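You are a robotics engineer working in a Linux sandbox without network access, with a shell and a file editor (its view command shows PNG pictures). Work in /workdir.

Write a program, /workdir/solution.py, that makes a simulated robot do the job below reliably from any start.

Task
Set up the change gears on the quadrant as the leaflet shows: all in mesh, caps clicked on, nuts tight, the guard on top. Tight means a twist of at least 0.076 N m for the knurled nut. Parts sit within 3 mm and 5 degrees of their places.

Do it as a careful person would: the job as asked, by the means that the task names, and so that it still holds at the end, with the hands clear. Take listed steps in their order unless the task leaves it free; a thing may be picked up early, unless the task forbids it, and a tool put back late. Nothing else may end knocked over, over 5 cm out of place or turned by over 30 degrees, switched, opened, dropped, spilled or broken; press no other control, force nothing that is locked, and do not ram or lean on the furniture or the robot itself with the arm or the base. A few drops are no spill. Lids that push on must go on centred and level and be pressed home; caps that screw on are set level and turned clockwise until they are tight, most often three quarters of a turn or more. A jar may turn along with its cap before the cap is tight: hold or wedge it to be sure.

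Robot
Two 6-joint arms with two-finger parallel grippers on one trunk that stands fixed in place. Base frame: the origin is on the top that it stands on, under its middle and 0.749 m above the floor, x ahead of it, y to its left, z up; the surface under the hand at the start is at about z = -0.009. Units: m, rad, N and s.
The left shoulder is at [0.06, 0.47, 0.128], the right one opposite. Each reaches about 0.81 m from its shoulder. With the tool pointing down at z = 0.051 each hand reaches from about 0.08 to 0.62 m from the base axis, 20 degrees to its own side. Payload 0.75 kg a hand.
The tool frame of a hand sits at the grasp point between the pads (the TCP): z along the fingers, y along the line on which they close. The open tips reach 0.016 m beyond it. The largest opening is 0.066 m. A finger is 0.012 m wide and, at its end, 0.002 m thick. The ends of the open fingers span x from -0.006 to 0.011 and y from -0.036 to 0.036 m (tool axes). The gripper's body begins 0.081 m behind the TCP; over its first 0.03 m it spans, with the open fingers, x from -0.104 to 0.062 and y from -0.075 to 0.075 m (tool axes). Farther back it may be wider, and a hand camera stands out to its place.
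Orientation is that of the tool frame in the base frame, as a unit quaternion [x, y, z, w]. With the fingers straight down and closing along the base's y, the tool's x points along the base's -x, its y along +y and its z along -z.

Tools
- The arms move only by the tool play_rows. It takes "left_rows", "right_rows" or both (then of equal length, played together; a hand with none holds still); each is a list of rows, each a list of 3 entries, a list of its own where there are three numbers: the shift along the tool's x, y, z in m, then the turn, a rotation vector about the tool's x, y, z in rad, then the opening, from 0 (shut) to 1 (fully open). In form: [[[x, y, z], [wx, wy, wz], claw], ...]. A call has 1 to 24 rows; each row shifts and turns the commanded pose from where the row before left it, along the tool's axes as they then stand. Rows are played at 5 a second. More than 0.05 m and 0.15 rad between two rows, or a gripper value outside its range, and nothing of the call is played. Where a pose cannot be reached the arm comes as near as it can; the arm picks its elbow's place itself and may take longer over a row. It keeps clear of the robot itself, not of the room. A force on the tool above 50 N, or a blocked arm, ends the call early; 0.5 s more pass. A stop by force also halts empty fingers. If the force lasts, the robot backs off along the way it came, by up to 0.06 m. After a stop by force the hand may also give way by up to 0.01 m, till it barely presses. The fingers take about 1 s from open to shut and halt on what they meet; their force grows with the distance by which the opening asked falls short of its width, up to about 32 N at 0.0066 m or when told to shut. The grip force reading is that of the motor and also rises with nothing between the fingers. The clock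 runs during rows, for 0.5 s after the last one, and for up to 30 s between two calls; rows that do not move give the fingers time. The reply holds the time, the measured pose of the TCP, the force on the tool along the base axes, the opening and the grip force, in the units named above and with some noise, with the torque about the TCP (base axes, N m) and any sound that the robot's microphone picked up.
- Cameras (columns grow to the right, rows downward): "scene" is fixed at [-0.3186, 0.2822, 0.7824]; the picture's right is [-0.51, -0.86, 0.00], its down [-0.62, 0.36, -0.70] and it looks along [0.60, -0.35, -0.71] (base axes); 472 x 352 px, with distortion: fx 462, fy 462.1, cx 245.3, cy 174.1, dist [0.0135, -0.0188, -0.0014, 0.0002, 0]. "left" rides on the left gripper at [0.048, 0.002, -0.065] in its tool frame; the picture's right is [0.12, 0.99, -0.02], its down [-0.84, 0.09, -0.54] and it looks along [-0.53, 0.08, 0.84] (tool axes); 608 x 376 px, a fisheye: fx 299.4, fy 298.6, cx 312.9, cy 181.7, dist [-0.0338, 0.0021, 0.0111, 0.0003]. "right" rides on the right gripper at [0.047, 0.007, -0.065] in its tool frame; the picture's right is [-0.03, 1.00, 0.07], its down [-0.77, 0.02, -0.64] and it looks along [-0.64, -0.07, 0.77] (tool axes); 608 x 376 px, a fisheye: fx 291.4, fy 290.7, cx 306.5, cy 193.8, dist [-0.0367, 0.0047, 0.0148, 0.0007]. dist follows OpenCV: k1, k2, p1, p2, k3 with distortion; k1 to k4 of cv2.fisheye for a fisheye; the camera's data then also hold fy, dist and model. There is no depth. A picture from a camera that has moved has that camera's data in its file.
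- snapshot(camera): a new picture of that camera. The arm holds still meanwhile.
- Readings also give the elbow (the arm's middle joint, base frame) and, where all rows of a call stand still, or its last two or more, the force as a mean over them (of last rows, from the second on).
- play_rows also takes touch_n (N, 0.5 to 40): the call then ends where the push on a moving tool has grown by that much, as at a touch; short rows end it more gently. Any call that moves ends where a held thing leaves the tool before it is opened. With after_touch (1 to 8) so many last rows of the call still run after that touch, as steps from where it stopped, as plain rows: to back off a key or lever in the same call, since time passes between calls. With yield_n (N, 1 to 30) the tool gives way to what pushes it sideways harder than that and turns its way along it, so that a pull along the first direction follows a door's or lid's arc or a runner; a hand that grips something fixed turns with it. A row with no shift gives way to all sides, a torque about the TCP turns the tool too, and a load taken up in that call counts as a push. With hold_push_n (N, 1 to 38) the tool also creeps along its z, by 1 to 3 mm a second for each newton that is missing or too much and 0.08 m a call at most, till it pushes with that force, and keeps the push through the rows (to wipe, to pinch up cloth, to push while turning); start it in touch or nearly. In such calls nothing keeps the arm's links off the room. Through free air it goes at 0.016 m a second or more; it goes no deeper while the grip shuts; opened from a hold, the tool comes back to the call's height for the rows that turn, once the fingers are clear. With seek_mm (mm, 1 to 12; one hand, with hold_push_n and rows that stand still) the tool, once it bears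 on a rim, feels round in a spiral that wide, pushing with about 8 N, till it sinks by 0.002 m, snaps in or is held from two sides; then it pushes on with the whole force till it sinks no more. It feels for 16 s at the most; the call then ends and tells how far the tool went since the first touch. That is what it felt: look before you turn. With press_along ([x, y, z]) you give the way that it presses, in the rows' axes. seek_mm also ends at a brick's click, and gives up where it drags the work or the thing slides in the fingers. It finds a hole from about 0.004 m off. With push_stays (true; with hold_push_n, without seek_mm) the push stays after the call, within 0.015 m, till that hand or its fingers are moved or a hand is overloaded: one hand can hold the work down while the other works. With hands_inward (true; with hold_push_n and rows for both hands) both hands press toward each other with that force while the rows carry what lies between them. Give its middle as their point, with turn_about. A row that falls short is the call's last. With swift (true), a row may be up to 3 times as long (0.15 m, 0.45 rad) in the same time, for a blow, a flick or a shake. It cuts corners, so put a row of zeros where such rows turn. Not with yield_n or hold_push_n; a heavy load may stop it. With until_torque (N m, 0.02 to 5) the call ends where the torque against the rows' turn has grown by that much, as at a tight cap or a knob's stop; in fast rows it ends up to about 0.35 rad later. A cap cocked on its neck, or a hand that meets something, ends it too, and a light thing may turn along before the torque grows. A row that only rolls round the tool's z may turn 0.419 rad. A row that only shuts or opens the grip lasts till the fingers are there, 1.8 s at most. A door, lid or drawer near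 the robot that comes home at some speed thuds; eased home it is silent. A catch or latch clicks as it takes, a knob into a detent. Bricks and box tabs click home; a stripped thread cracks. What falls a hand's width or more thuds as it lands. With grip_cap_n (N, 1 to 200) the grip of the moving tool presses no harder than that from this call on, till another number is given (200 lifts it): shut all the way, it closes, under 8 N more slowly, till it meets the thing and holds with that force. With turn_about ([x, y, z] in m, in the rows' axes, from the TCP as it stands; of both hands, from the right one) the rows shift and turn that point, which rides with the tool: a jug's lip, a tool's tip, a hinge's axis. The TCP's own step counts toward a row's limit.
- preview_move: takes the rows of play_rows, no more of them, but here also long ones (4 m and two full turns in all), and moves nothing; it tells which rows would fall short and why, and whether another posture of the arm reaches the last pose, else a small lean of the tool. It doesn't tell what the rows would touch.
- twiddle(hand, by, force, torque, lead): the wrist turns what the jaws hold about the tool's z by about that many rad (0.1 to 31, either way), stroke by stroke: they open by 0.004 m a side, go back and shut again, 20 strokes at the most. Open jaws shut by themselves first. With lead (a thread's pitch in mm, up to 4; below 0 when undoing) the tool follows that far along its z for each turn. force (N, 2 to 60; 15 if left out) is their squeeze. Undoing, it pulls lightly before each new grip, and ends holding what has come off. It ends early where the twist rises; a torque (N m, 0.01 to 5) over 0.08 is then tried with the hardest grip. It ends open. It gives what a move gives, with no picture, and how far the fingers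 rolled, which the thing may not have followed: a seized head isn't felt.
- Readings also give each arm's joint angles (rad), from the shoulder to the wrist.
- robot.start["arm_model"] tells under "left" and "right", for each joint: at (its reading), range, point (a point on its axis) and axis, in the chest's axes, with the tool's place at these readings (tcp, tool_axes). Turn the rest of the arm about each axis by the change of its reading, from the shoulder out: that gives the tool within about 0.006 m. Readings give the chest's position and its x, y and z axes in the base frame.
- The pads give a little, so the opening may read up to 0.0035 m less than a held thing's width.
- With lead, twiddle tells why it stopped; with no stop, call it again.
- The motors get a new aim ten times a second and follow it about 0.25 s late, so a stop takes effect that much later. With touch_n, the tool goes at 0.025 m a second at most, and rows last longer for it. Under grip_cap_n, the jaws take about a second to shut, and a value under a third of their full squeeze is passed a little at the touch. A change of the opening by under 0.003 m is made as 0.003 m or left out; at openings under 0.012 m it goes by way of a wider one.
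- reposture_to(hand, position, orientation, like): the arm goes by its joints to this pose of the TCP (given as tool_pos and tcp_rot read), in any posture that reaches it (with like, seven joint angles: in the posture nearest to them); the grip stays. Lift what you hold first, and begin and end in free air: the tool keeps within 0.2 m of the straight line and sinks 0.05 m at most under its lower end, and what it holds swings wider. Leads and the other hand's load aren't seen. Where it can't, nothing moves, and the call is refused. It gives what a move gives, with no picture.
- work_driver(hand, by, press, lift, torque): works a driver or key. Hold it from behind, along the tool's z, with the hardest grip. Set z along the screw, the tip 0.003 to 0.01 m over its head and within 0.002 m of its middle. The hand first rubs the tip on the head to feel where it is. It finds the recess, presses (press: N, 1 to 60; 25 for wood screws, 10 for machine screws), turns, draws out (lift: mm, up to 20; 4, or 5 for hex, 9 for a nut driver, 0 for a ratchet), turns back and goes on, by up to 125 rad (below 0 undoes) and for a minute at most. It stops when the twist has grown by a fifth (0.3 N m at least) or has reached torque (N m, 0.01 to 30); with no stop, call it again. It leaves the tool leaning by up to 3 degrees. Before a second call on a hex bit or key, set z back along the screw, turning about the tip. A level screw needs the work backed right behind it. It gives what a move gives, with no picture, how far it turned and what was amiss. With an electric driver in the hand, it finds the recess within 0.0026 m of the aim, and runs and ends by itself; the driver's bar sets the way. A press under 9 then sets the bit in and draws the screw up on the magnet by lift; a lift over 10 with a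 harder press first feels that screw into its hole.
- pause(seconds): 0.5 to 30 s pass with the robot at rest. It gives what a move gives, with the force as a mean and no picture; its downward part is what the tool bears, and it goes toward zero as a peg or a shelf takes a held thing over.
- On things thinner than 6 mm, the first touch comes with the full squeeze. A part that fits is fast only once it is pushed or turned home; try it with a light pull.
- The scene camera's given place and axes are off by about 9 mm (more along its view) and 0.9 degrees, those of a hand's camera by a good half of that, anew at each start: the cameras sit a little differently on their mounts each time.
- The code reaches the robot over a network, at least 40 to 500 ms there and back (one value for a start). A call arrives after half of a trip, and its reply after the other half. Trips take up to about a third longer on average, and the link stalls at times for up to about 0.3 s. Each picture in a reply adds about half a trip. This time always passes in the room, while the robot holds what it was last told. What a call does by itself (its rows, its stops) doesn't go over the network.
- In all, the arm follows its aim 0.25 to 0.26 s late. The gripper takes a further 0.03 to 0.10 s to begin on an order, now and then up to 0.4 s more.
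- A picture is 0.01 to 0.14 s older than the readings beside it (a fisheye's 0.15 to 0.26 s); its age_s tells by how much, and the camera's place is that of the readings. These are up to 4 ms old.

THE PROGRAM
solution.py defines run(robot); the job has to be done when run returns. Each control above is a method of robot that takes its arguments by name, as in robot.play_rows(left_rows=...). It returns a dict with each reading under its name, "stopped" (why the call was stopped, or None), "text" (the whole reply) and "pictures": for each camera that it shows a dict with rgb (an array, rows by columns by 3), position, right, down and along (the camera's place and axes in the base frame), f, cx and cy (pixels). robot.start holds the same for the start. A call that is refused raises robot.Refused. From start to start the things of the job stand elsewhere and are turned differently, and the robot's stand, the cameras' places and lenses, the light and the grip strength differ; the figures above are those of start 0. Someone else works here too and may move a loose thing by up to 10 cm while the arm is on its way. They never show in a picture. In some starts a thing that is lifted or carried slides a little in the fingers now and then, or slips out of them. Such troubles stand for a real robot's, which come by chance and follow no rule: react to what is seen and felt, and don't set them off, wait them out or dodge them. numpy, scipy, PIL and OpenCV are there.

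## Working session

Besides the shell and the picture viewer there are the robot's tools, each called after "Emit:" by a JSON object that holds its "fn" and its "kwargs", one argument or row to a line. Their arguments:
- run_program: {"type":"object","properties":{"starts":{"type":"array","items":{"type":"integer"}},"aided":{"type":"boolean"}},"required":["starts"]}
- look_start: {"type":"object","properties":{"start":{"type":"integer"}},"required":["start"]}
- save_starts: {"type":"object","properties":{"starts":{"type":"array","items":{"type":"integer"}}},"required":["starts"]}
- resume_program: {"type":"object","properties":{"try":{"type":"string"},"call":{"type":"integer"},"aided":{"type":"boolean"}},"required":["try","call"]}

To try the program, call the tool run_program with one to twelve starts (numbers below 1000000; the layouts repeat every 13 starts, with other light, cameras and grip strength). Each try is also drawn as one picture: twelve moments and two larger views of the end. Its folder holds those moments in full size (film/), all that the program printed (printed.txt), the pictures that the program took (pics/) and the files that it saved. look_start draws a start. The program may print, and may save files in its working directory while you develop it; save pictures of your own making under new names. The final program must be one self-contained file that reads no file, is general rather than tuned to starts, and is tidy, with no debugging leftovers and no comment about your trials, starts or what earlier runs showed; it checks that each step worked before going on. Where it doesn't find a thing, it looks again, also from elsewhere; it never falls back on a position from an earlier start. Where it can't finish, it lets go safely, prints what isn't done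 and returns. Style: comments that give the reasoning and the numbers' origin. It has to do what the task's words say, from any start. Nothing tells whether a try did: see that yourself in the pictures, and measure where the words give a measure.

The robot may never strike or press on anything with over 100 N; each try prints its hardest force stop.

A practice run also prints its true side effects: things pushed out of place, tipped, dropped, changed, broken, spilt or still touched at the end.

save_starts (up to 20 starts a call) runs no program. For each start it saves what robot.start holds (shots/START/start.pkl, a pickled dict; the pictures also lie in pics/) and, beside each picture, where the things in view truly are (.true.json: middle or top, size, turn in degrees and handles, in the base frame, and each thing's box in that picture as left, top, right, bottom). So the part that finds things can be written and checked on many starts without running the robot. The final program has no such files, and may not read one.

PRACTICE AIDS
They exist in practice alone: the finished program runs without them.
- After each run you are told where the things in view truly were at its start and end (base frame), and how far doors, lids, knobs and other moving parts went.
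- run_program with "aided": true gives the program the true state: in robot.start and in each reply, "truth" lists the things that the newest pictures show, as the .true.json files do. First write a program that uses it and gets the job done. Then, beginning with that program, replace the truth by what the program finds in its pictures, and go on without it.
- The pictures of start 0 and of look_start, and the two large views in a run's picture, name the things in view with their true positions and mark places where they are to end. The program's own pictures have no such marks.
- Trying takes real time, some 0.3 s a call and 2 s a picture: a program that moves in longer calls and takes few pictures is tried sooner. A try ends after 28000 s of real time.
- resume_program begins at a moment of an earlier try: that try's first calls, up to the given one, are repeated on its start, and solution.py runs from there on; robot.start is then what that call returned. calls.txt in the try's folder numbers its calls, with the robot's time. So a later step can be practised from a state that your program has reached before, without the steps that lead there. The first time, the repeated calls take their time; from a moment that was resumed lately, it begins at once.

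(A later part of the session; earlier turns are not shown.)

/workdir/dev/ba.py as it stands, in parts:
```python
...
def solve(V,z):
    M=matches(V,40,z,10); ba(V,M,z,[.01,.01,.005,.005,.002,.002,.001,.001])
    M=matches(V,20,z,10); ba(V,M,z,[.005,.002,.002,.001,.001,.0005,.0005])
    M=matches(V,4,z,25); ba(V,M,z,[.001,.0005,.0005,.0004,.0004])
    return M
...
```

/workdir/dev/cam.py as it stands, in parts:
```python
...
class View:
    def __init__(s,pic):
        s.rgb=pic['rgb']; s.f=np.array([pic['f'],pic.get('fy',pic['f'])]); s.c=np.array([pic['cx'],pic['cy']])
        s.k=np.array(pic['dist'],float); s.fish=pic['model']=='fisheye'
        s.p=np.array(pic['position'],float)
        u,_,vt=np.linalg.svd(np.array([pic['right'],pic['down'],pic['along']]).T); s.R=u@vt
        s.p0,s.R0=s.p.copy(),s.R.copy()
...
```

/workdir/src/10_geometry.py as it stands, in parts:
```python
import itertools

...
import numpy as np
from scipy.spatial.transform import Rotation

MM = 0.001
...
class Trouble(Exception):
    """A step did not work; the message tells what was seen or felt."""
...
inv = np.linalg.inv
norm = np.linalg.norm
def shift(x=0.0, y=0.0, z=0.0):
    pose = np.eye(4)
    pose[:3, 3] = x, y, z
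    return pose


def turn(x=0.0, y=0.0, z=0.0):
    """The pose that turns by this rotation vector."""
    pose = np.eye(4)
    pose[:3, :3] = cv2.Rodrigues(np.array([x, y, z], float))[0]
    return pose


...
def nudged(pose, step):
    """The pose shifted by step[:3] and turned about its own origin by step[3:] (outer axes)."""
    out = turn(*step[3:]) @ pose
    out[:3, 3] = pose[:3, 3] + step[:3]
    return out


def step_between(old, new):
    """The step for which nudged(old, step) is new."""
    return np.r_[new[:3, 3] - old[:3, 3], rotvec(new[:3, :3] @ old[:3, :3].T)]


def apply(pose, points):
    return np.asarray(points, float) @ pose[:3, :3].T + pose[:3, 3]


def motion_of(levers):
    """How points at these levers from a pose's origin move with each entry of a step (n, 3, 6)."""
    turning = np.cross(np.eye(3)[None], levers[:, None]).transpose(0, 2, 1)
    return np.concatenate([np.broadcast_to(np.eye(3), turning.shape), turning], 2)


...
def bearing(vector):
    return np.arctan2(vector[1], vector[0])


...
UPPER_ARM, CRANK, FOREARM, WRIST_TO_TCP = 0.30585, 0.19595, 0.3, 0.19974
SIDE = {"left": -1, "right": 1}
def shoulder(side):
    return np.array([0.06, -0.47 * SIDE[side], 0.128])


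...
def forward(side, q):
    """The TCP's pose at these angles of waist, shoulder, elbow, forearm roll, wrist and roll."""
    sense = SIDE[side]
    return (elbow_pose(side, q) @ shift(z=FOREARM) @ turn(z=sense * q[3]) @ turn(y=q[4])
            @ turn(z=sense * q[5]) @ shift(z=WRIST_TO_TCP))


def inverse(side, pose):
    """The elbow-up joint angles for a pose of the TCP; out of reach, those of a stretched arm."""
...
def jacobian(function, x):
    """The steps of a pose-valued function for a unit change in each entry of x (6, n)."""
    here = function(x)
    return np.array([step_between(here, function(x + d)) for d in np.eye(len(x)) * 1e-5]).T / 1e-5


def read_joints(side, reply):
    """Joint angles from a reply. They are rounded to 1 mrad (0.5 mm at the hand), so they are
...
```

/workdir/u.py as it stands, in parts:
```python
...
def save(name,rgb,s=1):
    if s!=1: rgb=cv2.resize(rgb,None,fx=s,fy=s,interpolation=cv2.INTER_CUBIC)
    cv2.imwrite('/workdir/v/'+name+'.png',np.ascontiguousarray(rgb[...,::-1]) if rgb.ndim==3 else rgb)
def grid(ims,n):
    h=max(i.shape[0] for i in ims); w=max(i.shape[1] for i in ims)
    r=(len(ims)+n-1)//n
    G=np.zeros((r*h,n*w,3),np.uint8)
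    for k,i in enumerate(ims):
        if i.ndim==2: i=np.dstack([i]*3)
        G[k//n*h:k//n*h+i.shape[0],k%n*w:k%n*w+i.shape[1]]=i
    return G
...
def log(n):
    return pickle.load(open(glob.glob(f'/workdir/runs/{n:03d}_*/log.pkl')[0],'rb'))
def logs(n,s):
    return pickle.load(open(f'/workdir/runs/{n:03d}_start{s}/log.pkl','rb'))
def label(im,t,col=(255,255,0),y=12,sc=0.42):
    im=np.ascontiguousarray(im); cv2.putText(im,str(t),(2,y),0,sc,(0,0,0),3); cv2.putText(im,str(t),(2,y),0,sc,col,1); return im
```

```bash
cd /workdir && sed -i 's/^from scipy.spatial.transform import Rotation/from scipy.spatial import ConvexHull\nfrom scipy.spatial.transform import Rotation/' src/10_geometry.py && cat > src/20_pictures.py <<'E'


# ------------------------------------------------------------------------------------------------
# Pictures
# ------------------------------------------------------------------------------------------------

LENS_RIM = 299  # px from the optical centre; the fisheyes' pictures are black from 305 px on


def blur(image, sigma):
    return cv2.GaussianBlur(np.asarray(image, np.float32), (0, 0), sigma)


def sample(image, pixels, how=cv2.INTER_LINEAR):
    """The image's values at a two-dimensional array of (column, row) pairs; zero outside it."""
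    return cv2.remap(image, np.ascontiguousarray(pixels, np.float32), None, how)


class Picture:
    """A picture of a hand camera. pose is the camera's, with x right, y down and z ahead."""

    def __init__(self, data):
        self.rgb = np.asarray(data["rgb"], np.uint8)
        self.focal = np.array([data["f"], data["fy"]])
        self.centre = np.array([data["cx"], data["cy"]])
        self.warp = np.r_[data["dist"][::-1], 1.0]
        left, _, right = np.linalg.svd(np.transpose([data["right"], data["down"], data["along"]]))
        self.pose = shift(*data["position"])
        self.pose[:3, :3] = left @ right
        self.clear = None  # 1 where a pixel shows the room, not the hand or the lens's rim

    @property
    def eye(self):
        return self.pose[:3, 3]

    def project(self, points):
        seen = (points - self.eye) @ self.pose[:3, :3]
        aside = np.hypot(seen[..., 0], seen[..., 1]) + 1e-12
        angle = np.arctan2(aside, seen[..., 2])
        gain = angle * np.polyval(self.warp, np.minimum(angle, 1.4) ** 2) / aside
        return seen[..., :2] * gain[..., None] * self.focal + self.centre

    def flow(self, points):
        """How the pixels of points move as these move along x, y and z (n, 2, 3)."""
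        moved = self.project(points[:, None] + np.eye(3) * 1e-6)
        return (moved - self.project(points)[:, None]).transpose(0, 2, 1) / 1e-6

    def rays(self, pixels):
        flat = (pixels - self.centre) / self.focal
        radius = norm(flat, axis=-1, keepdims=True) + 1e-12
        table = np.linspace(0, 1.5, 600)
        angle = np.interp(radius, table * np.polyval(self.warp, table ** 2), table)
        local = np.concatenate([flat * np.sin(angle) / radius, np.cos(angle)], -1)
        return local @ self.pose[:3, :3].T

    def on_bench(self, pixels):
        rays = self.rays(pixels)
        return self.eye - rays * self.eye[2] / rays[..., 2:]

    def in_lens(self, pixels, margin=0):
        size = self.rgb.shape[1::-1]
        return ((norm(pixels - self.centre, axis=-1) < LENS_RIM - margin)
                & (pixels >= margin).all(-1) & (pixels < np.subtract(size, margin + 1)).all(-1))

    def mask_without(self, things):
        """1 for the pixels whose view none of these things blocks (traced at every fourth)."""
        rows, columns = self.rgb.shape[:2]
        pixels = np.dstack(np.meshgrid(np.arange(1.5, columns, 4), np.arange(1.5, rows, 4)))
        far = self.eye + self.rays(pixels).reshape(-1, 3)
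        free = self.in_lens(pixels)
        for thing in things:
            free &= ~thing.hides(self.eye, far).reshape(free.shape)
        free = cv2.erode(np.uint8(free), np.ones((3, 3)))
        return cv2.resize(free, (columns, rows), interpolation=cv2.INTER_NEAREST)
E
cat > src/30_shapes.py <<'E'


# ------------------------------------------------------------------------------------------------
# Shapes: solids that hide what lies behind them, and the edges by which a camera knows them
# ------------------------------------------------------------------------------------------------

GRAZE = 0.15 * MM  # a line of sight may cut this deep into a solid, so that none hides its own edges


def path(corners, closed=True, spacing=1.0, trim=0.0):
    """Samples along straight edges between corners (in mm), as rows of point and direction."""
    corners = np.array(corners, float)
    ends = np.roll(corners, -1, 0) if closed else corners[1:]
    rows = []
    for start, end in zip(corners, ends):
        length = norm(end - start)
        count = max(1, round((length - 2 * trim) / spacing))
        along = trim + (np.arange(count) + 0.5) * (length - 2 * trim) / count
        way = (end - start) / length
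        rows += [np.r_[(start + way * a) * MM, way] for a in along]
    return np.array(rows)


def circle(diameter, z, x=0.0, y=0.0, span=(0.0, 2 * np.pi), spacing=1.0):
    count = max(3, round((span[1] - span[0]) * diameter / 2 / spacing))
    angle = span[0] + (np.arange(count) + 0.5) * (span[1] - span[0]) / count
    outward = np.c_[np.cos(angle), np.sin(angle), np.zeros(count)]
    return np.c_[([x, y, z] + outward * diameter / 2) * MM, np.cross([0, 0, 1], outward)]


class Block:
    """A convex solid, given by its corners in mm."""

    def __init__(self, corners):
        self.faces = np.unique(ConvexHull(np.array(corners) * MM).equations.round(9), axis=0)

    def hides(self, eye, points):
        outside = self.faces[:, :3] @ eye + self.faces[:, 3] + GRAZE
        rate = (points - eye) @ self.faces[:, :3].T + 1e-15
        crossing = -outside / rate
        return np.where(rate < 0, crossing, 0).max(1) < np.where(rate > 0, crossing, 1).min(1)

    def flanks(self, eye):
        return np.zeros((0, 6))


class Ring:
    """An upright tube, or with no bore a cylinder; diameters and heights in mm."""

    def __init__(self, bore, diameter, low, high, x=0.0, y=0.0, outlined=True):
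        self.inner, self.outer = bore / 2 * MM, diameter / 2 * MM
        self.levels, self.middle = np.array([low, high]) * MM, np.array([x, y]) * MM
        self.outlined = outlined

    def hides(self, eye, points):
        start, way = eye[:2] - self.middle, points - eye + 1e-12
        ends = np.sort((self.levels + [GRAZE, -GRAZE] - eye[2]) / way[:, 2:], 1).clip(0, 1)
        closest = np.clip(-way[:, :2] @ start / (way[:, :2] ** 2).sum(1), *ends.T)
        radii = norm(start + np.c_[ends, closest][..., None] * way[:, None, :2], axis=2)
        return ((ends[:, 0] < ends[:, 1]) & (radii.min(1) < self.outer - GRAZE)
                & (radii.max(1) > self.inner + GRAZE))

    def flanks(self, eye):
        """The two upright lines along which the wall turns away from the eye."""
        toward = eye[:2] - self.middle
        heights = np.arange(self.levels[0] + MM, self.levels[1] - 0.5 * MM, MM)
        if not self.outlined or norm(toward) < 2 * self.outer:
            return np.zeros((0, 6))
        angles = bearing(toward) + np.array([1, -1]) * np.arccos(self.outer / norm(toward))
        feet = self.middle + self.outer * np.c_[np.cos(angles), np.sin(angles)]
        return np.array([[*foot, z, 0, 0, 1] for foot in feet for z in heights]).reshape(-1, 6)


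class Shape:
    def __init__(self, solids, edges):
        self.solids, self.edges = solids, np.vstack(edges)


class Thing:
    """A shape at a pose; size is the factor by which it is larger than the shape's figures."""

    def __init__(self, shape, pose, size=1.0):
        self.shape, self.pose, self.size = shape, pose, size

    def point(self, local):
        return apply(self.pose, np.asarray(local) * self.size)

    def local(self, points):
        return (points - self.pose[:3, 3]) @ self.pose[:3, :3] / self.size

    def hides(self, eye, points):
        eye, points = self.local(eye), self.local(points)
        return np.any([solid.hides(eye, points) for solid in self.shape.solids], 0)

    def outline(self, picture, others=()):
        """The points of its edges that the picture shows, and the edges' normals in the picture."""
        eye = self.local(picture.eye)
        edges = np.vstack([self.shape.edges] + [solid.flanks(eye) for solid in self.shape.solids])
        points = self.point(edges[:, :3])
        pixels = picture.project(points)
        along = picture.project(self.point(edges[:, :3] + 1e-5 * edges[:, 3:])) - pixels
        seen = picture.in_lens(pixels, 3)
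        for thing in {self, *others}:
            seen[seen] = ~thing.hides(picture.eye, points[seen])
        normals = along[:, ::-1] * [-1, 1] / (norm(along, axis=1, keepdims=True) + 1e-12)
        return points[seen], normals[seen]


# The fingers in the tool frame, fitted to their silhouettes in the hand cameras: x, the distance
# outward from the pad, and z, in mm.
TIP_X, TIP_Z = 4.4 * MM, 16 * MM
FINGER_OUTLINE = [(16.8, 18.5, -22), (9.4, 1.5, 16), (9.4, 0, 16), (-0.6, 0, 16), (-22.8, 6.1, -45)]
FINGER_BLADE = FINGER_OUTLINE + [(20, 4, -36), (20, 25, -36), (-22.8, 28, -45)]
FINGER_ROOT = [(x, out, z) for x, z in [(20, -36), (28, -43), (30, -52), (24, -62), (-30, -62),
                                        (-20, -38)] for out in (5, 28)]


def fingers(gap):
    """The shape of the hand at this opening."""
    solids = [Block([(x, y, z) for x in (-45, 22) for y in (-80, 80) for z in (-62, -80)])]
    edges = []
    for sense in (1, -1):
        blade, root, line = ((np.array(corners) + [0, gap / 2 / MM, 0]) * [1, sense, 1]
                             for corners in (FINGER_BLADE, FINGER_ROOT, FINGER_OUTLINE))
        solids += [Block(blade), Block(root)]
        edges += [path(line[i:i + 2][::sense], False, 2.5, 1.5) for i in (0, 2, 3)]
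    return Shape(solids, edges)
E
cat > src/40_bench.py <<'E'


# ------------------------------------------------------------------------------------------------
# The bench's wood grain as a map. The arms' readings are off by up to a centimetre and some
# degrees, the fits are good for a few tenths of a millimetre; so every picture is placed by the
# grain, in the "bench frame": about the base frame, but with z = 0 on the bench.
# ------------------------------------------------------------------------------------------------

CELL = 0.8 * MM                         # what one pixel covers at the survey's height
MAP_LOW, MAP_HIGH = (-0.2, -0.8), (0.72, 0.8)
PATCH = 12                              # half the side of a patch that is matched, in cells


def cells_to_points(cells, z=0.0):
    return np.concatenate([cells * CELL, np.full(cells.shape[:-1] + (1,), z)], -1)


def ground_grid(picture, z=0.0):
    """The cells of the map that a picture sees at a slant of up to 56 degrees: the first one's
    index, their pixels at this height, and a weight that falls with the distance."""
    height = picture.eye[2] - z
    low = (np.maximum(picture.eye[:2] - 1.5 * height, MAP_LOW) / CELL).round().astype(int)
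    high = (np.minimum(picture.eye[:2] + 1.5 * height, MAP_HIGH) / CELL).round().astype(int)
    # Every third cell is projected; the lens bends too little between them to matter.
    count = (high - low) // 3
    points = cells_to_points(low + 1 + 3 * np.indices(count).transpose(1, 2, 0), z)
    pixels = cv2.resize(np.float32(picture.project(points)), None, fx=3, fy=3)
    distance = cv2.resize(np.float32(norm(points - picture.eye, axis=2)), None, fx=3, fy=3)
    weight = (distance < 1.78 * height) * np.float32(0.2 ** 3 * height) / distance ** 4
    return low, pixels, weight


def hue_of(picture):
    """Two colour ratios for each pixel that don't depend on the exposure."""
    return -np.diff(np.log(blur(picture.rgb, 1.2) + 10), axis=2)


class Grain:
    """A view of the wood's grain from straight above; low is the index of its first cell."""

    def __init__(self, low, image, weight):
        self.low, self.image, self.weight = low, image, weight

    @classmethod
    def of(cls, picture, wood_hue):
        low, pixels, weight = ground_grid(picture)
        grey = cv2.cvtColor(picture.rgb, cv2.COLOR_RGB2GRAY)
        # Wood is what has the bench's hue, from washed out by glare to deepened by shade.
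        hue, strength = hue_of(picture), norm(wood_hue)
        depth = hue @ np.float32(wood_hue / strength ** 2)
        off_hue = abs(hue @ np.float32(wood_hue[::-1] * [1, -1] / strength))
        wood = (depth > 0.45) & (depth < 1.7) & (off_hue < 0.14) & (blur(grey, 1.5) > 50)
        wood = cv2.morphologyEx(np.uint8(wood), cv2.MORPH_CLOSE, np.ones((5, 5))) * picture.clear
        wood = cv2.erode(wood, np.ones((9, 9)), borderValue=0)
        weight *= sample(wood, pixels, cv2.INTER_NEAREST)
        valid = np.float32(weight > 0)
        pixels_per_cell = picture.focal[0] * CELL / picture.eye[2]
        light = np.log(sample(blur(grey, 0.35 * pixels_per_cell), pixels, cv2.INTER_CUBIC) + 30)
        shading = blur(light * valid, 5) / (blur(valid, 5) + 1e-3)
        # The grain is within 5 percent of the shading; stronger edges belong to things.
        return cls(low, np.tanh((blur(light, 0.9) - shading) / 0.06) * valid, weight)

    @classmethod
    def merged(cls, grains):
        low, high = (np.array([MAP_LOW, MAP_HIGH]) / CELL).round().astype(int)
        whole = cls(low, *np.zeros((2, *(high - low)), np.float32))
        for grain in grains:
            region = whole.region(grain.low, grain.image.shape)
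            whole.image[region] += grain.image * grain.weight
            whole.weight[region] += grain.weight
        whole.image /= whole.weight + 1e-6
        return whole

    def region(self, low, size):
        return tuple(slice(a, a + n) for a, n in zip(low - self.low, size))

    def around(self, cell, half):
        """The square of the image about a cell, if this view covers that cell."""
        index = cell - self.low
        if min(*index, *(self.image.shape - index - 1)) >= half and self.weight[tuple(index)]:
            return self.image[self.region(cell - half, [2 * half + 1] * 2)]
        return None

    def marks(self, count):
        """The cells of its clearest knots and specks."""
        inside = cv2.erode(np.uint8(self.weight > 0), np.ones((15, 15)))
        found = cv2.goodFeaturesToTrack(self.image, count, 0.002, 9, mask=inside, blockSize=7)
        return [] if found is None else found[:, 0, ::-1].astype(int) + self.low

    def match(self, marks, other, reach):
        """Where its marks lie in the other view, up to reach cells away. Gives the points in this
        view and in that, and for each pair a matrix that keeps of a miss only what the patch can
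        tell: along a streak of the grain it tells little."""
        pairs = []
        for cell in marks:
            patch, field = self.around(cell, PATCH), other.around(cell, PATCH + reach)
            if patch is None or field is None:
                continue
            likeness = cv2.matchTemplate(field + DITHER[:len(field), :len(field)], patch,
                                         cv2.TM_CCOEFF_NORMED)
            _, best, _, (j, i) = cv2.minMaxLoc(likeness)
            if best < 0.65 or not (0 < i < 2 * reach and 0 < j < 2 * reach):
                continue
            _, di, dj, ii, jj, ij = PEAK_FIT @ likeness[i - 1:i + 2, j - 1:j + 2].ravel()
            sharpness, axes = np.linalg.eigh(-np.array([[2 * ii, ij], [ij, 2 * jj]]))
            likeness[max(0, i - 4):i + 5, max(0, j - 4):j + 5] = 0
            if sharpness[0] < 0.004 or likeness.max() > best - 0.07:
                continue
            peak = np.array([i, j]) - reach + axes @ (axes.T @ [di, dj] / sharpness)
            pairs.append((cell, cell + peak, (axes * np.sqrt(sharpness / (1.05 - best))).T))
        here, there, trust = (np.array([pair[k] for pair in pairs]) for k in range(3))
        return (cells_to_points(here.reshape(-1, 2)), cells_to_points(there.reshape(-1, 2)),
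                trust.reshape(-1, 2, 2))


# Faint noise, so that blank parts of a view are like nothing; and the least-squares fit of a
# paraboloid to 3 x 3 values.
DITHER = np.float32(np.random.default_rng(0).normal(0, 0.003, (160, 160)))
PEAK_FIT = np.linalg.pinv([[1, i, j, i * i, j * j, i * j] for i in (-1, 0, 1) for j in (-1, 0, 1)])


def bench_motion(picture, pixels):
    """Where pixels' rays meet the bench (n, 2), and how that moves with a step of the camera."""
    points = picture.on_bench(pixels)
    levers = points - picture.eye
    motion = motion_of(levers)
    return points[:, :2], motion[:, :2] - (levers[:, :2] / levers[:, 2:])[..., None] * motion[:, 2:]


def robust_sums(misses, rows, tolerance):
    """The normal equations' matrix and vector for misses (n, k) that change by rows (n, k, m).
    Misses beyond the tolerance count less and less (Geman-McClure)."""
    weight = 1 / (tolerance + (misses ** 2).sum(1) / tolerance)
    rows = (rows * weight[:, None, None]).reshape(-1, rows.shape[2])
    return rows.T @ rows, rows.T @ (misses * weight[:, None]).ravel()
E
cat > src/50_calibration.py <<'E'


# ------------------------------------------------------------------------------------------------
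# Where a hand truly is
# ------------------------------------------------------------------------------------------------

# How large an arm's lasting errors may be: the pose of its foot, the joints' zeros, the sag of
# shoulder and elbow for each metre of lever, and the pose of the hand on the wrist.
ERROR_SPREAD = np.r_[[0.004, 0.004, 0.012], [0.01] * 3, [0.03] * 6, [0.04] * 2, [0.003] * 3,
                     [0.01] * 3]
# The play changes from move to move: one figure for each joint, then a step of the hand for
# whatever the joints don't explain.
PLAY_SPREAD = np.r_[0.003, 0.003, 0.004, 0.006, 0.006, 0.012, [0.0005] * 3, [0.002] * 3]


class Calibration:
    """Turns an arm's joint readings into the true pose of its hand in the bench frame."""

    def __init__(self, side, start):
        self.side = side
        self.errors = np.zeros(len(ERROR_SPREAD))
        given = Picture(start["pictures"][side]).pose
        self.mount = inv(forward(side, read_joints(side, start))) @ given
        self.wood_hue = None

    def ends(self, errors):
        """The poses that come before and after the nominal arm."""
        foot = shift(*shoulder(self.side))
        return nudged(foot, errors[:6]) @ inv(foot), nudged(np.eye(4), errors[14:])

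    @staticmethod
    def bend(q, errors):
        """By how much the joints truly differ from their readings."""
        outer = FOREARM * np.sin(q[1] + q[2])
        whole = outer + UPPER_ARM * np.sin(q[1] + CRANK)
        return errors[6:12] + [0, errors[12] * whole, errors[13] * outer, 0, 0, 0]

    def hand(self, q, play, errors=None):
        errors = self.errors if errors is None else errors
        foot, wrist = self.ends(errors)
        pose = foot @ forward(self.side, q + self.bend(q, errors) + play[:6]) @ wrist
        return nudged(pose, play[6:])

    def joints(self, hand, play):
        """The readings at which the hand has this pose."""
        foot, wrist = self.ends(self.errors)
        q = inverse(self.side, inv(foot) @ nudged(hand, -play[6:]) @ inv(wrist)) - play[:6]
        return q - self.bend(q - self.bend(q, self.errors), self.errors)

    def find_mount(self, pictures, gap):
        """The camera's pose on the hand is given only to some millimetres. Fits it to the dark
        fingers, which stand out alone in the mean of many pictures."""
        view = copy.copy(pictures[0])
        light = np.log(blur(np.mean([p.rgb.mean(2) for p in pictures], 0), 0.6) + 40)
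        hand, given = Thing(Shape([], [fingers(gap).edges]), np.eye(4)), self.mount
        stiffness = np.diag(np.repeat([0.005, 0.005], 3) ** -2.0)
        for reach in (40, 30, 30, 20, 12, 8, 5, 3, 2, 2):
            view.pose = self.mount
            points, normals = hand.outline(view)
            offsets = np.arange(-reach - 1, reach + 1.1, 0.25)
            pixels = view.project(points)
            rise = np.diff(sample(light, pixels[:, None] + normals[:, None] * offsets[:, None],
                                  cv2.INTER_CUBIC))
            edges = pixels + normals * (offsets[blur_rows(rise).argmax(1)] + 0.125)[:, None]
            for _ in range(4):
                misses = ((view.project(points) - edges) * normals).sum(1, keepdims=True)
                rows = -normals[:, None] @ view.flow(points) @ motion_of(points - view.eye)
                matrix, vector = robust_sums(misses, rows, reach / 5)
                vector += stiffness @ step_between(given, view.pose)
                view.pose = nudged(view.pose, -np.linalg.solve(matrix + stiffness, vector))
            self.mount = view.pose


def blur_rows(table):
    return cv2.GaussianBlur(table, (9, 1), 2)


class Shot(Picture):
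    """A picture with the arm's readings, from which its pose is worked out."""

    def __init__(self, data, calibration, q, gap, play):
        super().__init__(data)
        self.calibration, self.q = calibration, q
        self.hand = Thing(fingers(gap), None)
        self.set_play(play)

    def set_play(self, play):
        self.play = play
        self.hand.pose = self.calibration.hand(self.q, play)
        self.pose = self.hand.pose @ self.calibration.mount

    def play_rows(self):
        known = self.calibration
        return jacobian(lambda play: known.hand(self.q, play) @ known.mount, self.play)

    def error_rows(self):
        known = self.calibration
        return jacobian(lambda e: known.hand(self.q, self.play, e) @ known.mount, known.errors)

    def grain(self):
        return Grain.of(self, self.calibration.wood_hue)


def tie_points(shots, reach, partners):
    """Marks of the grain that pairs of shots share: the shots' numbers, the pixels, the trust."""
    grains = [shot.grain() for shot in shots]
    marks = [grain.marks(120) for grain in grains]
    ties = []
    for i, grain in enumerate(grains):
        overlap = [0 if other is grain else sum(other.around(m, 0) is not None for m in marks[i][::3])
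                   for other in grains]
        for j in np.argsort(overlap)[::-1][:partners]:
            here, there, trust = grain.match(marks[i], grains[j], reach)
            if j != i and len(here) >= 4:
                ties.append((i, j, shots[i].project(here), shots[j].project(there), trust))
    return ties


def adjust(shots, ties, tolerances):
    """Bundle adjustment: finds the arms' errors and each shot's play with which the shots agree
    about the tie points. Gives the median of what disagreement is left."""
    arms = list(dict.fromkeys(shot.calibration for shot in shots))
    first_play = len(arms) * len(ERROR_SPREAD)
    spread = np.r_[np.tile(ERROR_SPREAD, len(arms)), np.tile(PLAY_SPREAD, len(shots))]
    error_rows = [np.kron([arm is shot.calibration for arm in arms], shot.error_rows())
                  for shot in shots]
    chain = np.hstack([np.vstack(error_rows), block_diag(*[shot.play_rows() for shot in shots])])
    for tolerance in tolerances:
        matrix, vector, left = np.zeros((6 * len(shots),) * 2), np.zeros(6 * len(shots)), []
        for i, j, pixels_i, pixels_j, trust in ties:
            points_i, rows_i = bench_motion(shots[i], pixels_i)
            points_j, rows_j = bench_motion(shots[j], pixels_j)
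            misses, rows = points_i - points_j, np.dstack([rows_i, -rows_j])
            # Misses count as angles; else the best fit would shrink the whole scene.
            rows[..., [2, 8]] -= misses[..., None] / (shots[i].eye[2] + shots[j].eye[2])
            sums = robust_sums((trust @ misses[..., None])[..., 0], trust @ rows, tolerance)
            index = np.r_[6 * i:6 * i + 6, 6 * j:6 * j + 6]
            matrix[np.ix_(index, index)] += sums[0]
            vector[index] += sums[1]
            left += list(norm(misses, axis=1))
        state = np.concatenate([arm.errors for arm in arms] + [shot.play for shot in shots])
        state -= np.linalg.solve(chain.T @ matrix @ chain + np.diag(spread ** -2),
                                 chain.T @ vector + state / spread ** 2)
        for arm, errors in zip(arms, state[:first_play].reshape(len(arms), -1)):
            arm.errors = errors
        for shot, play in zip(shots, state[first_play:].reshape(len(shots), -1)):
            shot.set_play(play)
    return np.median(left)


def map_bench(shots, gap):
    """Calibrates the arms from their survey shots, places these and gives the map of the grain."""
    for arm in {shot.calibration for shot in shots}:
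        own = [shot for shot in shots if shot.calibration is arm]
        arm.find_mount(own, gap)
        for shot in own:
            shot.set_play(shot.play)
        clear = own[0].mask_without([own[0].hand])
        arm.wood_hue = np.median([hue_of(shot)[clear > 0][::50] for shot in own], (0, 1))
        for shot in own:
            shot.clear = clear
    for reach, partners, tolerances in [(45, 8, [10, 10, 5, 5, 2, 2, 1, 1]),
                                        (14, 8, [3, 2, 1, 1, 0.5, 0.5]),
                                        (4, 14, [0.6, 0.4, 0.3, 0.3])]:
        left = adjust(shots, tie_points(shots, reach, partners), np.array(tolerances) * MM)
    if left > 0.8 * MM:
        raise Trouble(f"the survey's pictures disagree about the bench by {left / MM:.1f} mm")
    return Grain.merged(shot.grain() for shot in shots)
E
sed -i 's/^import itertools/import copy\nimport itertools/; s/^from scipy.spatial import ConvexHull/from scipy.linalg import block_diag\nfrom scipy.spatial import ConvexHull/' src/10_geometry.py
cat > d.py <<'E'
# development helper: loads the program's sections and the recorded pictures
import sys,time,glob; sys.path.insert(0,'/workdir')
from u import *
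for _f in sorted(glob.glob('/workdir/src/[0-9]*.py')): exec(compile(open(_f).read(),_f,'exec'))
np.set_printoptions(suppress=True,linewidth=200,precision=2)
def shots7(s,n=7):
    L=logs(n,s); cal={k:Calibration(k,L[0]['r']) for k in SIDE}; S=[]
    for e in L:
        if e['kind']=='snap' and e['cam']!='scene':
            k=e['hand']; x=Shot(e['r']['pictures'][k],cal[k],read_joints(k,e['last']),e['last'][k+'_finger_gap'],np.zeros(12)); x.tag=e['tag']; x.e={a:b for a,b in e.items() if a!='r'}; S.append(x)
    return cal,S,L
def g8(im,k=127): return np.uint8(np.clip(128+im*k,0,255))
E
cat > /tmp/a.py <<'E'
exec(open('/workdir/d.py').read())
_a=adjust
def adjust(sh,ties,tol):
    t=time.time(); r=_a(sh,ties,tol); n=np.zeros(len(sh),int)
    for i,j,a,_,_ in ties: n[i]+=len(a); n[j]+=len(a)
    print(len(ties),n.sum()//2,'left %.3f'%(r*1000),'min',np.sort(n)[:4],'t %.1f %.1f'%(time.time()-t0,time.time()-t)); return r
ims=[]
for s in (0,1,5,9):
    cal,S,L=shots7(s); t0=time.time(); m0={k:cal[k].mount for k in cal}
    V=[x for x in S if x.tag=='s']
    G=map_bench(V,0.066)
    for k in cal: print(k,'mount',step_between(m0[k],cal[k].mount)*1000,'err',(cal[k].errors*1000).round(0),'play',(np.std([x.play for x in V if x.calibration is cal[k]],0)*1000).round(1))
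    pickle.dump((cal,S,G),open(f'/workdir/dev/m{s}.pkl','wb'))
    ims.append(cv2.resize(g8(G.image[::-1,::-1],250),None,fx=.45,fy=.45,interpolation=cv2.INTER_AREA))
save('a',grid(ims,2))
E
python /tmp/a.py
```

```text
241 5992 left 0.250 min [145 186 191 197] t 3.8 0.5
253 8058 left 0.225 min [159 241 290 321] t 6.2 0.5
399 11729 left 0.249 min [292 344 383 426] t 11.0 0.5
left mount [ 5.23 -0.8  -6.57 -7.54 -7.74 -9.84] err [  0.   1.   8.  -1.   7.   1.  -7.  -5.  -5.  38. -11.   4.  -2.  -4.  -1.   0.  -1.   4.  -4.  -0.] play [0.4 0.5 0.7 0.6 0.8 0.9 0.1 0.1 0.  0.3 0.2 0. ]
right mount [-2.44  7.26  4.43 -0.25 -0.38 -2.8 ] err [ -0.  -1.   8.   1.   5.  -1.  -7.   0. -11.   8.  18. -52.   1.  -3.  -1.   0.  -0.  -2.  -3.  -6.] play [0.6 0.6 0.7 0.5 1.7 1.7 0.1 0.1 0.1 0.3 0.3 0. ]
224 6898 left 0.271 min [ 84 155 210 215] t 3.8 0.5
254 9522 left 0.184 min [148 265 312 324] t 6.3 0.5
413 13838 left 0.203 min [273 396 400 472] t 11.6 0.5
left mount [-1.88 -1.02  0.54 -7.59  0.02 -7.27] err [  1.   3.   5.  -1.   8.   2. -19.  -5.   1.  40.  34.  -9.  -4.  -0.  -1.   0.  -1.   3.  -4.   1.] play [0.4 0.5 0.4 0.9 0.9 0.7 0.  0.1 0.  0.3 0.2 0. ]
right mount [ 3.52  2.05  0.54  1.22 -7.45  2.21] err [ -1.  -3.   5.   5.  -7.  -1.  -8.   8.   1.  54. -17.  61.  -1.   3.  -1.   0.  -0.  -1.  -5.   7.] play [0.5 0.4 0.5 0.8 1.9 1.1 0.  0.  0.1 0.2 0.2 0. ]
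197 3610 left 0.426 min [51 61 65 74] t 3.4 0.5
230 5257 left 0.327 min [ 58 104 112 113] t 5.8 0.4
358 7876 left 0.328 min [ 85 125 132 179] t 10.5 0.4
left mount [  2.27  -0.4   -7.7  -10.89   1.63  -7.3 ] err [ -1.   1.   5.   2.  -6.  -2.  18.   3.   2. -27. -48.   1.   0.  -1.  -1.   0.  -0.   2.  -4.  -0.] play [0.5 0.8 0.8 0.7 0.7 0.9 0.1 0.1 0.  0.3 0.3 0. ]
right mount [  6.78   7.27 -14.21   2.21   1.14   1.22] err [  1.  -1.   6.   6.   7.  -3. -30.  -8.  -2.  65.  25.  24.   0.   1.  -1.   0.  -0.   1.  -2.   3.] play [0.5 0.5 0.7 0.5 1.2 1.  0.1 0.1 0.  0.3 0.3 0. ]
216 4102 left 0.345 min [46 75 83 98] t 3.2 0.5
241 5645 left 0.297 min [ 46  92 125 149] t 5.5 0.5
363 8434 left 0.315 min [ 81 166 181 205] t 10.3 0.4
left mount [ 7.9   4.22 -0.14 -3.34  0.24 -4.67] err [ -1.   1.   8.  -2.   9.   1.  -8. -11.  -2.  34. -25.   9.  -0.  -1.  -1.   0.  -1.   3.  -3.  -1.] play [0.6 0.3 0.5 0.7 0.9 1.1 0.1 0.1 0.  0.2 0.3 0. ]
right mount [-1.8  -1.59 10.84  0.91 -2.66  3.02] err [  1.  -1.   8.   1.   9.   0.   1.  -6.  -6.  -9.  -4. -23.   0.  -1.  -1.   0.  -1.  -1.  -3.  -3.] play [0.7 0.5 0.5 0.6 1.2 1.4 0.1 0.1 0.  0.3 0.3 0. ]
```

View /workdir/v/a.png

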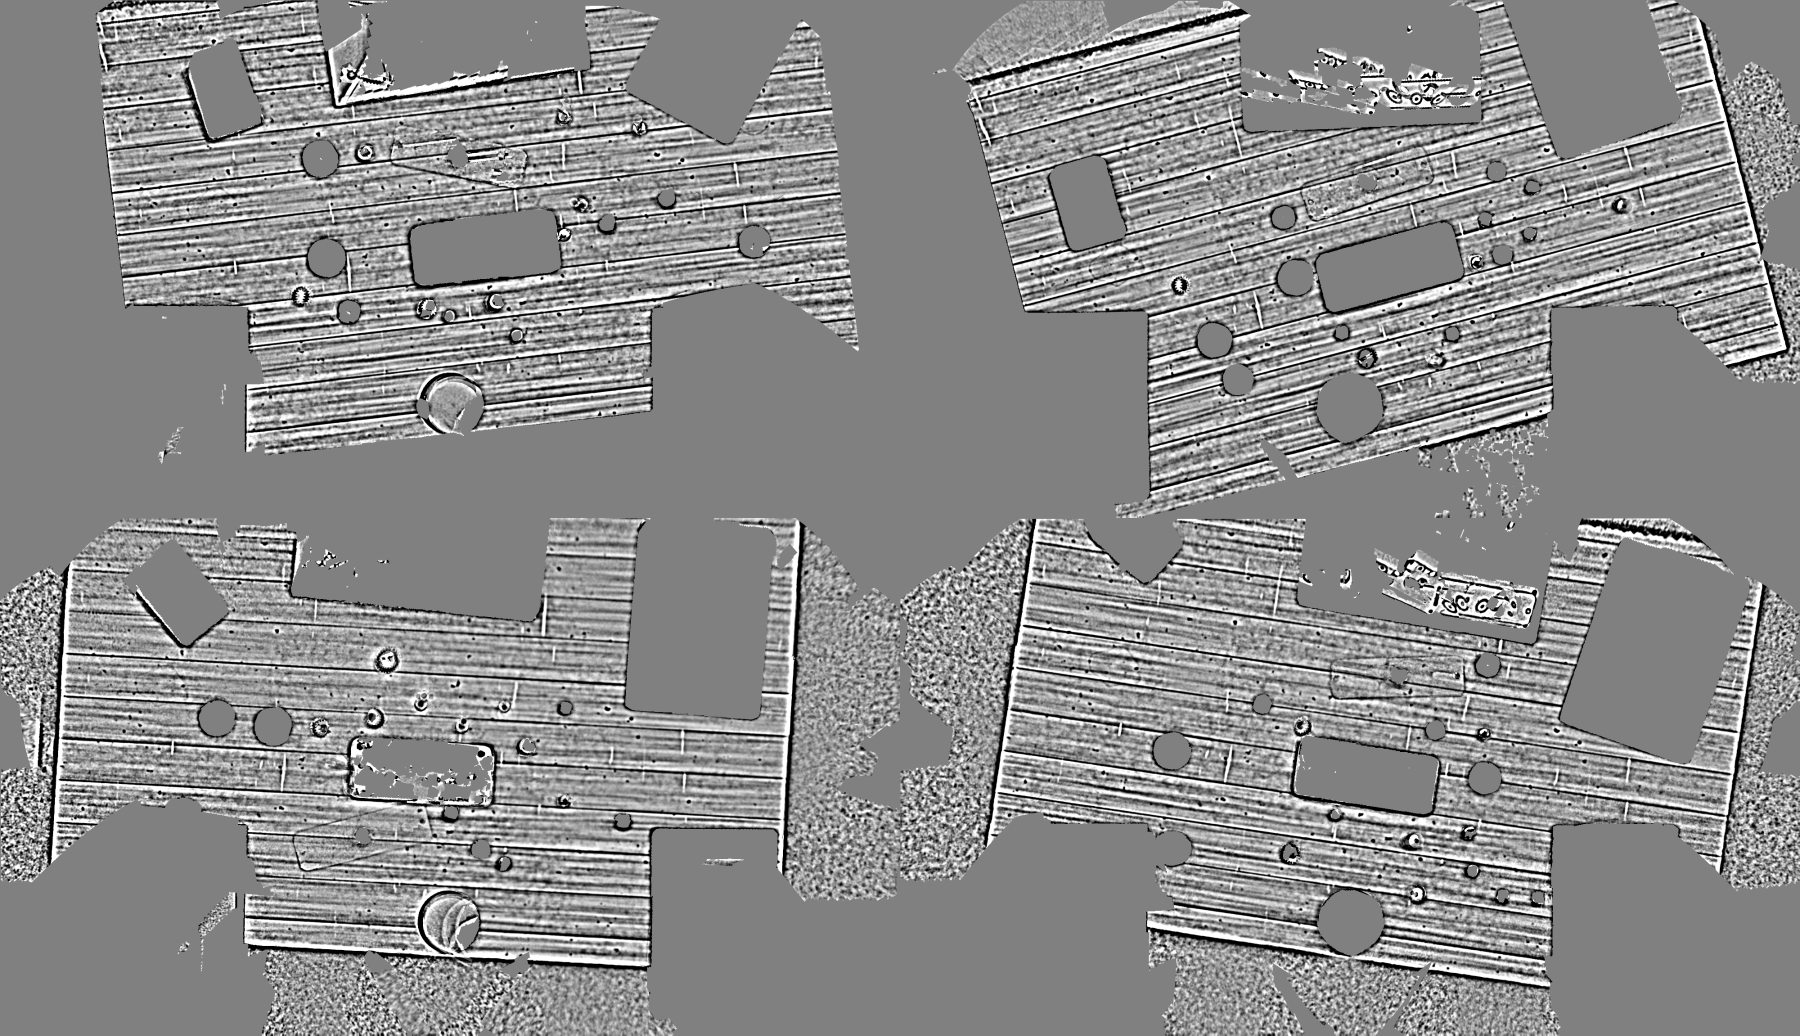

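```bash
cd /workdir && python - <<'E'
import re
s=open('src/20_pictures.py').read()
s+='''
    def find_edges(self, points, normals, reach):
        """Looks up to reach pixels to both sides of each point's edge. Gives the pixels of the
        likeliest true edges and their contrast in grey levels a pixel (0 where there is none)."""
        if not len(points):
            return np.zeros((0, 2)), np.zeros(0)
        offsets = np.arange(-reach - 1, reach + 1.1, 0.25)
        pixels = self.project(points)
        across = pixels[:, None] + normals[:, None] * offsets[:, None]
        along = (normals[:, ::-1] * [-1, 1])[:, None]
        rgb = np.float32(self.rgb)
        colours = sum(sample(rgb, across + along * a, cv2.INTER_CUBIC) for a in (-1, 0, 1)) / 3
        slope = norm(smooth_rows(np.diff(colours, axis=1)), axis=2) * 4 / np.sqrt(3)
        before, here, after = slope[:, :-2], slope[:, 1:-1], slope[:, 2:]
        offsets = offsets[1:-2] + 0.125 + 0.125 * (after - before) / (
            abs(2 * here - before - after) + 1e-6)
        contrast = here * (here > before) * (here >= after) * (abs(offsets) < reach)
        best = (np.arange(len(points)),
                (contrast / (contrast + 25) * np.exp(-(offsets / reach) ** 2)).argmax(1))
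        found = np.where(contrast[best] > 0, offsets[best], 0)
        return pixels + normals * found[:, None], contrast[best]
'''
s=s.replace('''class Picture:''','''def smooth_rows(table):
    return cv2.GaussianBlur(table, (9, 1), 2)


class Picture:''')
open('src/20_pictures.py','w').write(s)
s=open('src/50_calibration.py').read()
s=s.replace('''def blur_rows(table):
    return cv2.GaussianBlur(table, (9, 1), 2)


''','').replace('blur_rows','smooth_rows')
s=s.replace('''    def grain(self):
        return Grain.of(self, self.calibration.wood_hue)
''','''    def grain(self):
        return Grain.of(self, self.calibration.wood_hue)

    def locate(self, bench, fixed=None, others=()):
        """Corrects the play by the bench's grain and the edges of a fixed thing. Gives how unsure
        the place of the fingertips stays."""
        if self.clear is None:
            self.clear = self.mask_without([self.hand])
        chain, expected = self.play_rows(), self.play
        stiffness = np.diag(PLAY_SPREAD ** -2)
        for reach, tolerances in [(14, [4, 2, 1, 0.5]), (3, [0.5, 0.3]), (2, [0.25, 0.25])]:
            if reach > 2:
                grain = self.grain()
                here, there, trust = grain.match(grain.marks(200), bench, reach)
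                pixels = self.project(here)
            edges = fixed and reach < 4 and Edges(self, fixed, [self.hand, *others], reach)
            for tolerance in tolerances:
                points, rows = bench_motion(self, pixels)
                misses = (trust @ (points - there[:, :2])[..., None])[..., 0]
                matrix, vector = robust_sums(misses, trust @ rows, tolerance * MM)
                if edges:
                    more = edges.sums(-motion_of(edges.points() - self.eye), 2 * tolerance)
                    matrix, vector = matrix + more[0], vector + more[1]
                doubt = inv(chain.T @ matrix @ chain + stiffness)
                self.set_play(self.play - doubt @ (chain.T @ vector
                                                   + stiffness @ (self.play - expected)))
        tips = motion_of(self.hand.point([[0, 0, TIP_Z]]) - self.eye)[0] @ chain
        self.stat=(len(here),np.median(norm(misses,axis=1)) if len(here) else 0)
        return np.sqrt(np.trace(tips @ doubt @ tips.T))
''')
open('src/50_calibration.py','w').write(s)
s=open('src/30_shapes.py').read()
s=s.replace('''# The fingers in the tool frame''','''class Edges:
    """The edges of a thing, each paired with the likeliest edge of a picture within reach px."""

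    def __init__(self, picture, thing, others, reach):
        self.picture, self.thing = picture, thing
        points, self.normals = thing.outline(picture, others)
        self.local = thing.local(points)
        self.pixels, contrast = picture.find_edges(points, self.normals, reach)
        # Grain and noise reach about 4 grey levels a pixel.
        self.weight = contrast ** 2 / (contrast ** 2 + 6 ** 2)

    def points(self):
        return self.thing.point(self.local)

    def misses(self):
        return ((self.picture.project(self.points()) - self.pixels) * self.normals).sum(1)

    def sums(self, motion, tolerance):
        """The normal equations for unknowns that move the points so against the camera."""
        rows = self.normals[:, None] @ self.picture.flow(self.points()) @ motion
        return robust_sums(self.misses()[:, None], rows, tolerance, self.weight)

    def agreement(self):
        """For each point, from 0 to 1, how well the picture bears its edge out."""
        return self.weight * np.exp(-self.misses() ** 2)


def robust_sums(misses, rows, tolerance, weight=1.0):
    """The normal equations' matrix and vector for misses (n, k) that change by rows (n, k, m).
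    Misses beyond the tolerance count less and less (Geman-McClure)."""
    weight = weight / (tolerance + (misses ** 2).sum(1) / tolerance)
    rows = (rows * weight[:, None, None]).reshape(-1, rows.shape[2])
    return rows.T @ rows, rows.T @ (misses * weight[:, None]).ravel()


# The fingers in the tool frame''')
open('src/30_shapes.py','w').write(s)
s=open('src/40_bench.py').read()
s=s[:s.index('\n\ndef robust_sums')]
open('src/40_bench.py','w').write(s)
E
cat > /tmp/a.py <<'E'
exec(open('/workdir/d.py').read())
for s in (0,1,5,9):
    cal,S,G=pickle.load(open(f'/workdir/dev/m{s}.pkl','rb')); t=time.time(); R={}
    for x in S:
        if x.tag in('mid','close','plate'):
            d=x.locate(G); h=x.calibration.hand(x.q,np.zeros(12))
            R.setdefault(x.tag,[]).append([d*1000,x.stat[0],x.stat[1]*1000,norm(step_between(h,x.hand.pose)[:3])*1000,*(x.play[:6]*1000)])
    print(s,time.time()-t)
    for k,v in R.items(): v=np.array(v); print(k,'med',np.median(abs(v),0),'max',abs(v).max(0),'minN',v[:,1].min())
    pickle.dump((cal,S,G),open(f'/workdir/dev/m{s}.pkl','wb'))
E
python /tmp/a.py
```

```text
0 3.690992593765259
mid med [  0.14 169.     0.15   0.35   0.49   0.27   0.51   0.45   0.5    0.78] max [  0.26 187.     0.17   0.62   1.27   1.04   1.26   1.23   1.77   3.11] minN 108.0
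close med [  0.13 163.     0.15   0.62   0.51   0.41   0.49   1.02   0.72   0.67] max [  0.2  183.     0.19   0.81   1.63   1.28   1.28   2.78   1.97   3.54] minN 87.0
plate med [  0.13 159.5    0.15   0.44   0.25   0.12   0.63   1.     0.45   0.88] max [  0.22 176.     0.17   0.74   0.74   0.9    1.45   1.65   1.41   1.32] minN 128.0
1 3.757998466491699
mid med [  0.1  181.     0.14   0.32   0.25   0.18   0.46   0.69   0.61   0.77] max [  0.15 198.     0.17   0.91   1.08   0.56   1.79   2.16   1.78   2.5 ] minN 143.0
close med [  0.09 166.5    0.15   0.47   0.4    0.35   0.43   0.77   0.97   0.64] max [  0.16 192.     0.18   0.86   0.87   0.71   1.38   3.09   1.87   2.81] minN 100.0
plate med [  0.1  174.5    0.15   0.35   0.48   0.4    0.33   0.56   0.3    0.81] max [  0.13 191.     0.18   0.5    0.7    0.78   1.08   1.07   0.72   1.64] minN 154.0
5 3.881612539291382
mid med [  0.19 134.5    0.18   0.35   0.29   0.39   0.51   0.35   0.53   0.72] max [  0.41 172.     0.24   0.99   1.73   1.14   1.9    1.37   2.98   4.04] minN 68.0
close med [  0.15 138.     0.17   0.48   0.32   0.61   0.8    0.5    0.37   0.85] max [  0.35 158.     0.23   0.86   1.57   1.88   1.69   1.3    1.78   3.2 ] minN 66.0
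plate med [  0.16 145.     0.17   0.48   0.47   0.43   0.29   0.4    0.87   1.13] max [  0.27 174.     0.2    0.98   0.93   1.39   1.73   2.07   1.92   3.33] minN 105.0
9 3.871028184890747
mid med [  0.18 154.     0.17   0.4    0.37   0.21   0.63   0.58   0.93   0.9 ] max [  0.28 179.     0.21   1.11   2.28   1.84   1.94   3.09   3.92   2.59] minN 102.0
close med [  0.14 155.5    0.17   0.47   0.31   0.48   0.57   0.94   0.88   0.82] max [  0.21 174.     0.19   0.91   1.49   1.27   1.49   1.63   2.2    1.68] minN 80.0
plate med [  0.15 145.     0.17   0.48   0.35   0.45   0.58   0.73   0.65   0.74] max [  0.27 160.     0.2    0.76   0.61   0.62   1.     1.75   2.23   1.97] minN 132.0
```

```bash
cd /workdir && cat >> d.py <<'E'
def M(s): return pickle.load(open(f'/workdir/dev/m{s}.pkl','rb'))
def ortho(x,c,z,w,h,res,yaw=0):
    v,u=np.mgrid[:h,:w]; P=apply(shift(c[0],c[1],z)@turn(z=yaw),np.stack([-(v-(h-1)/2)*res,-(u-(w-1)/2)*res,0*u],-1))
    px=x.project(P); return sample(x.rgb,px,cv2.INTER_CUBIC),sample(x.clear,px,cv2.INTER_NEAREST)
def lookat(x,p,half,n=220,things=(),others=()):
    # upright pinhole crop aimed at p
    d=p-x.eye; D=norm(d); d/=D; r=np.cross(d,[0,0,1.]); r/=norm(r); dn=np.cross(d,r)
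    v,u=(np.mgrid[:n,:n]-(n-1)/2)*2*half/n
    im=sample(x.rgb,x.project(p+u[...,None]*r+v[...,None]*dn),cv2.INTER_CUBIC)
    for t in things:
        for P in t.outline(x,[x.hand,*others])[0]:
            e=P-x.eye; e=e*D/(e@d); cv2.circle(im,tuple(int(round((a*n/2/half+(n-1)/2)*16)) for a in (e@r,e@dn)),6,(0,255,255),-1,cv2.LINE_AA,4)
    return im
E
cat > /tmp/a.py <<'E'
exec(open('/workdir/d.py').read())
R={}
for s in (0,1,9):
    cal,S,G=M(s)
    for x in S:
        if x.tag=='close':
            t=x.e['part']; p=np.r_[t['centre'][:2],t['size'][2]/2]
            R.setdefault(t['name'],[]).append(label(lookat(x,p,max(t['size'][0]*.6,0.02) if 'guard' not in t['name'] else 0.03,250),'%d %s'%(s,t['size'])))
print({k:len(v) for k,v in R.items()})
save('a',grid(R['keyed sleeve'][:7]+R['knurled nut'][:3]+R['retaining cap'][:2]+R['spacing collar'][:3]+R['gear guard'][:2]+R['gold change wheel'][:2]+R['green change wheel'][:1]+R['silver change wheel'][:1],7))
E
python /tmp/a.py
```

```text
{'red change wheel': 3, 'keyed sleeve': 12, 'spacing collar': 6, 'knurled nut': 6, 'black change wheel': 3, 'gold change wheel': 3, 'green change wheel': 3, 'silver change wheel': 3, 'blue change wheel': 3, 'retaining cap': 3, 'gear guard': 2}
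```

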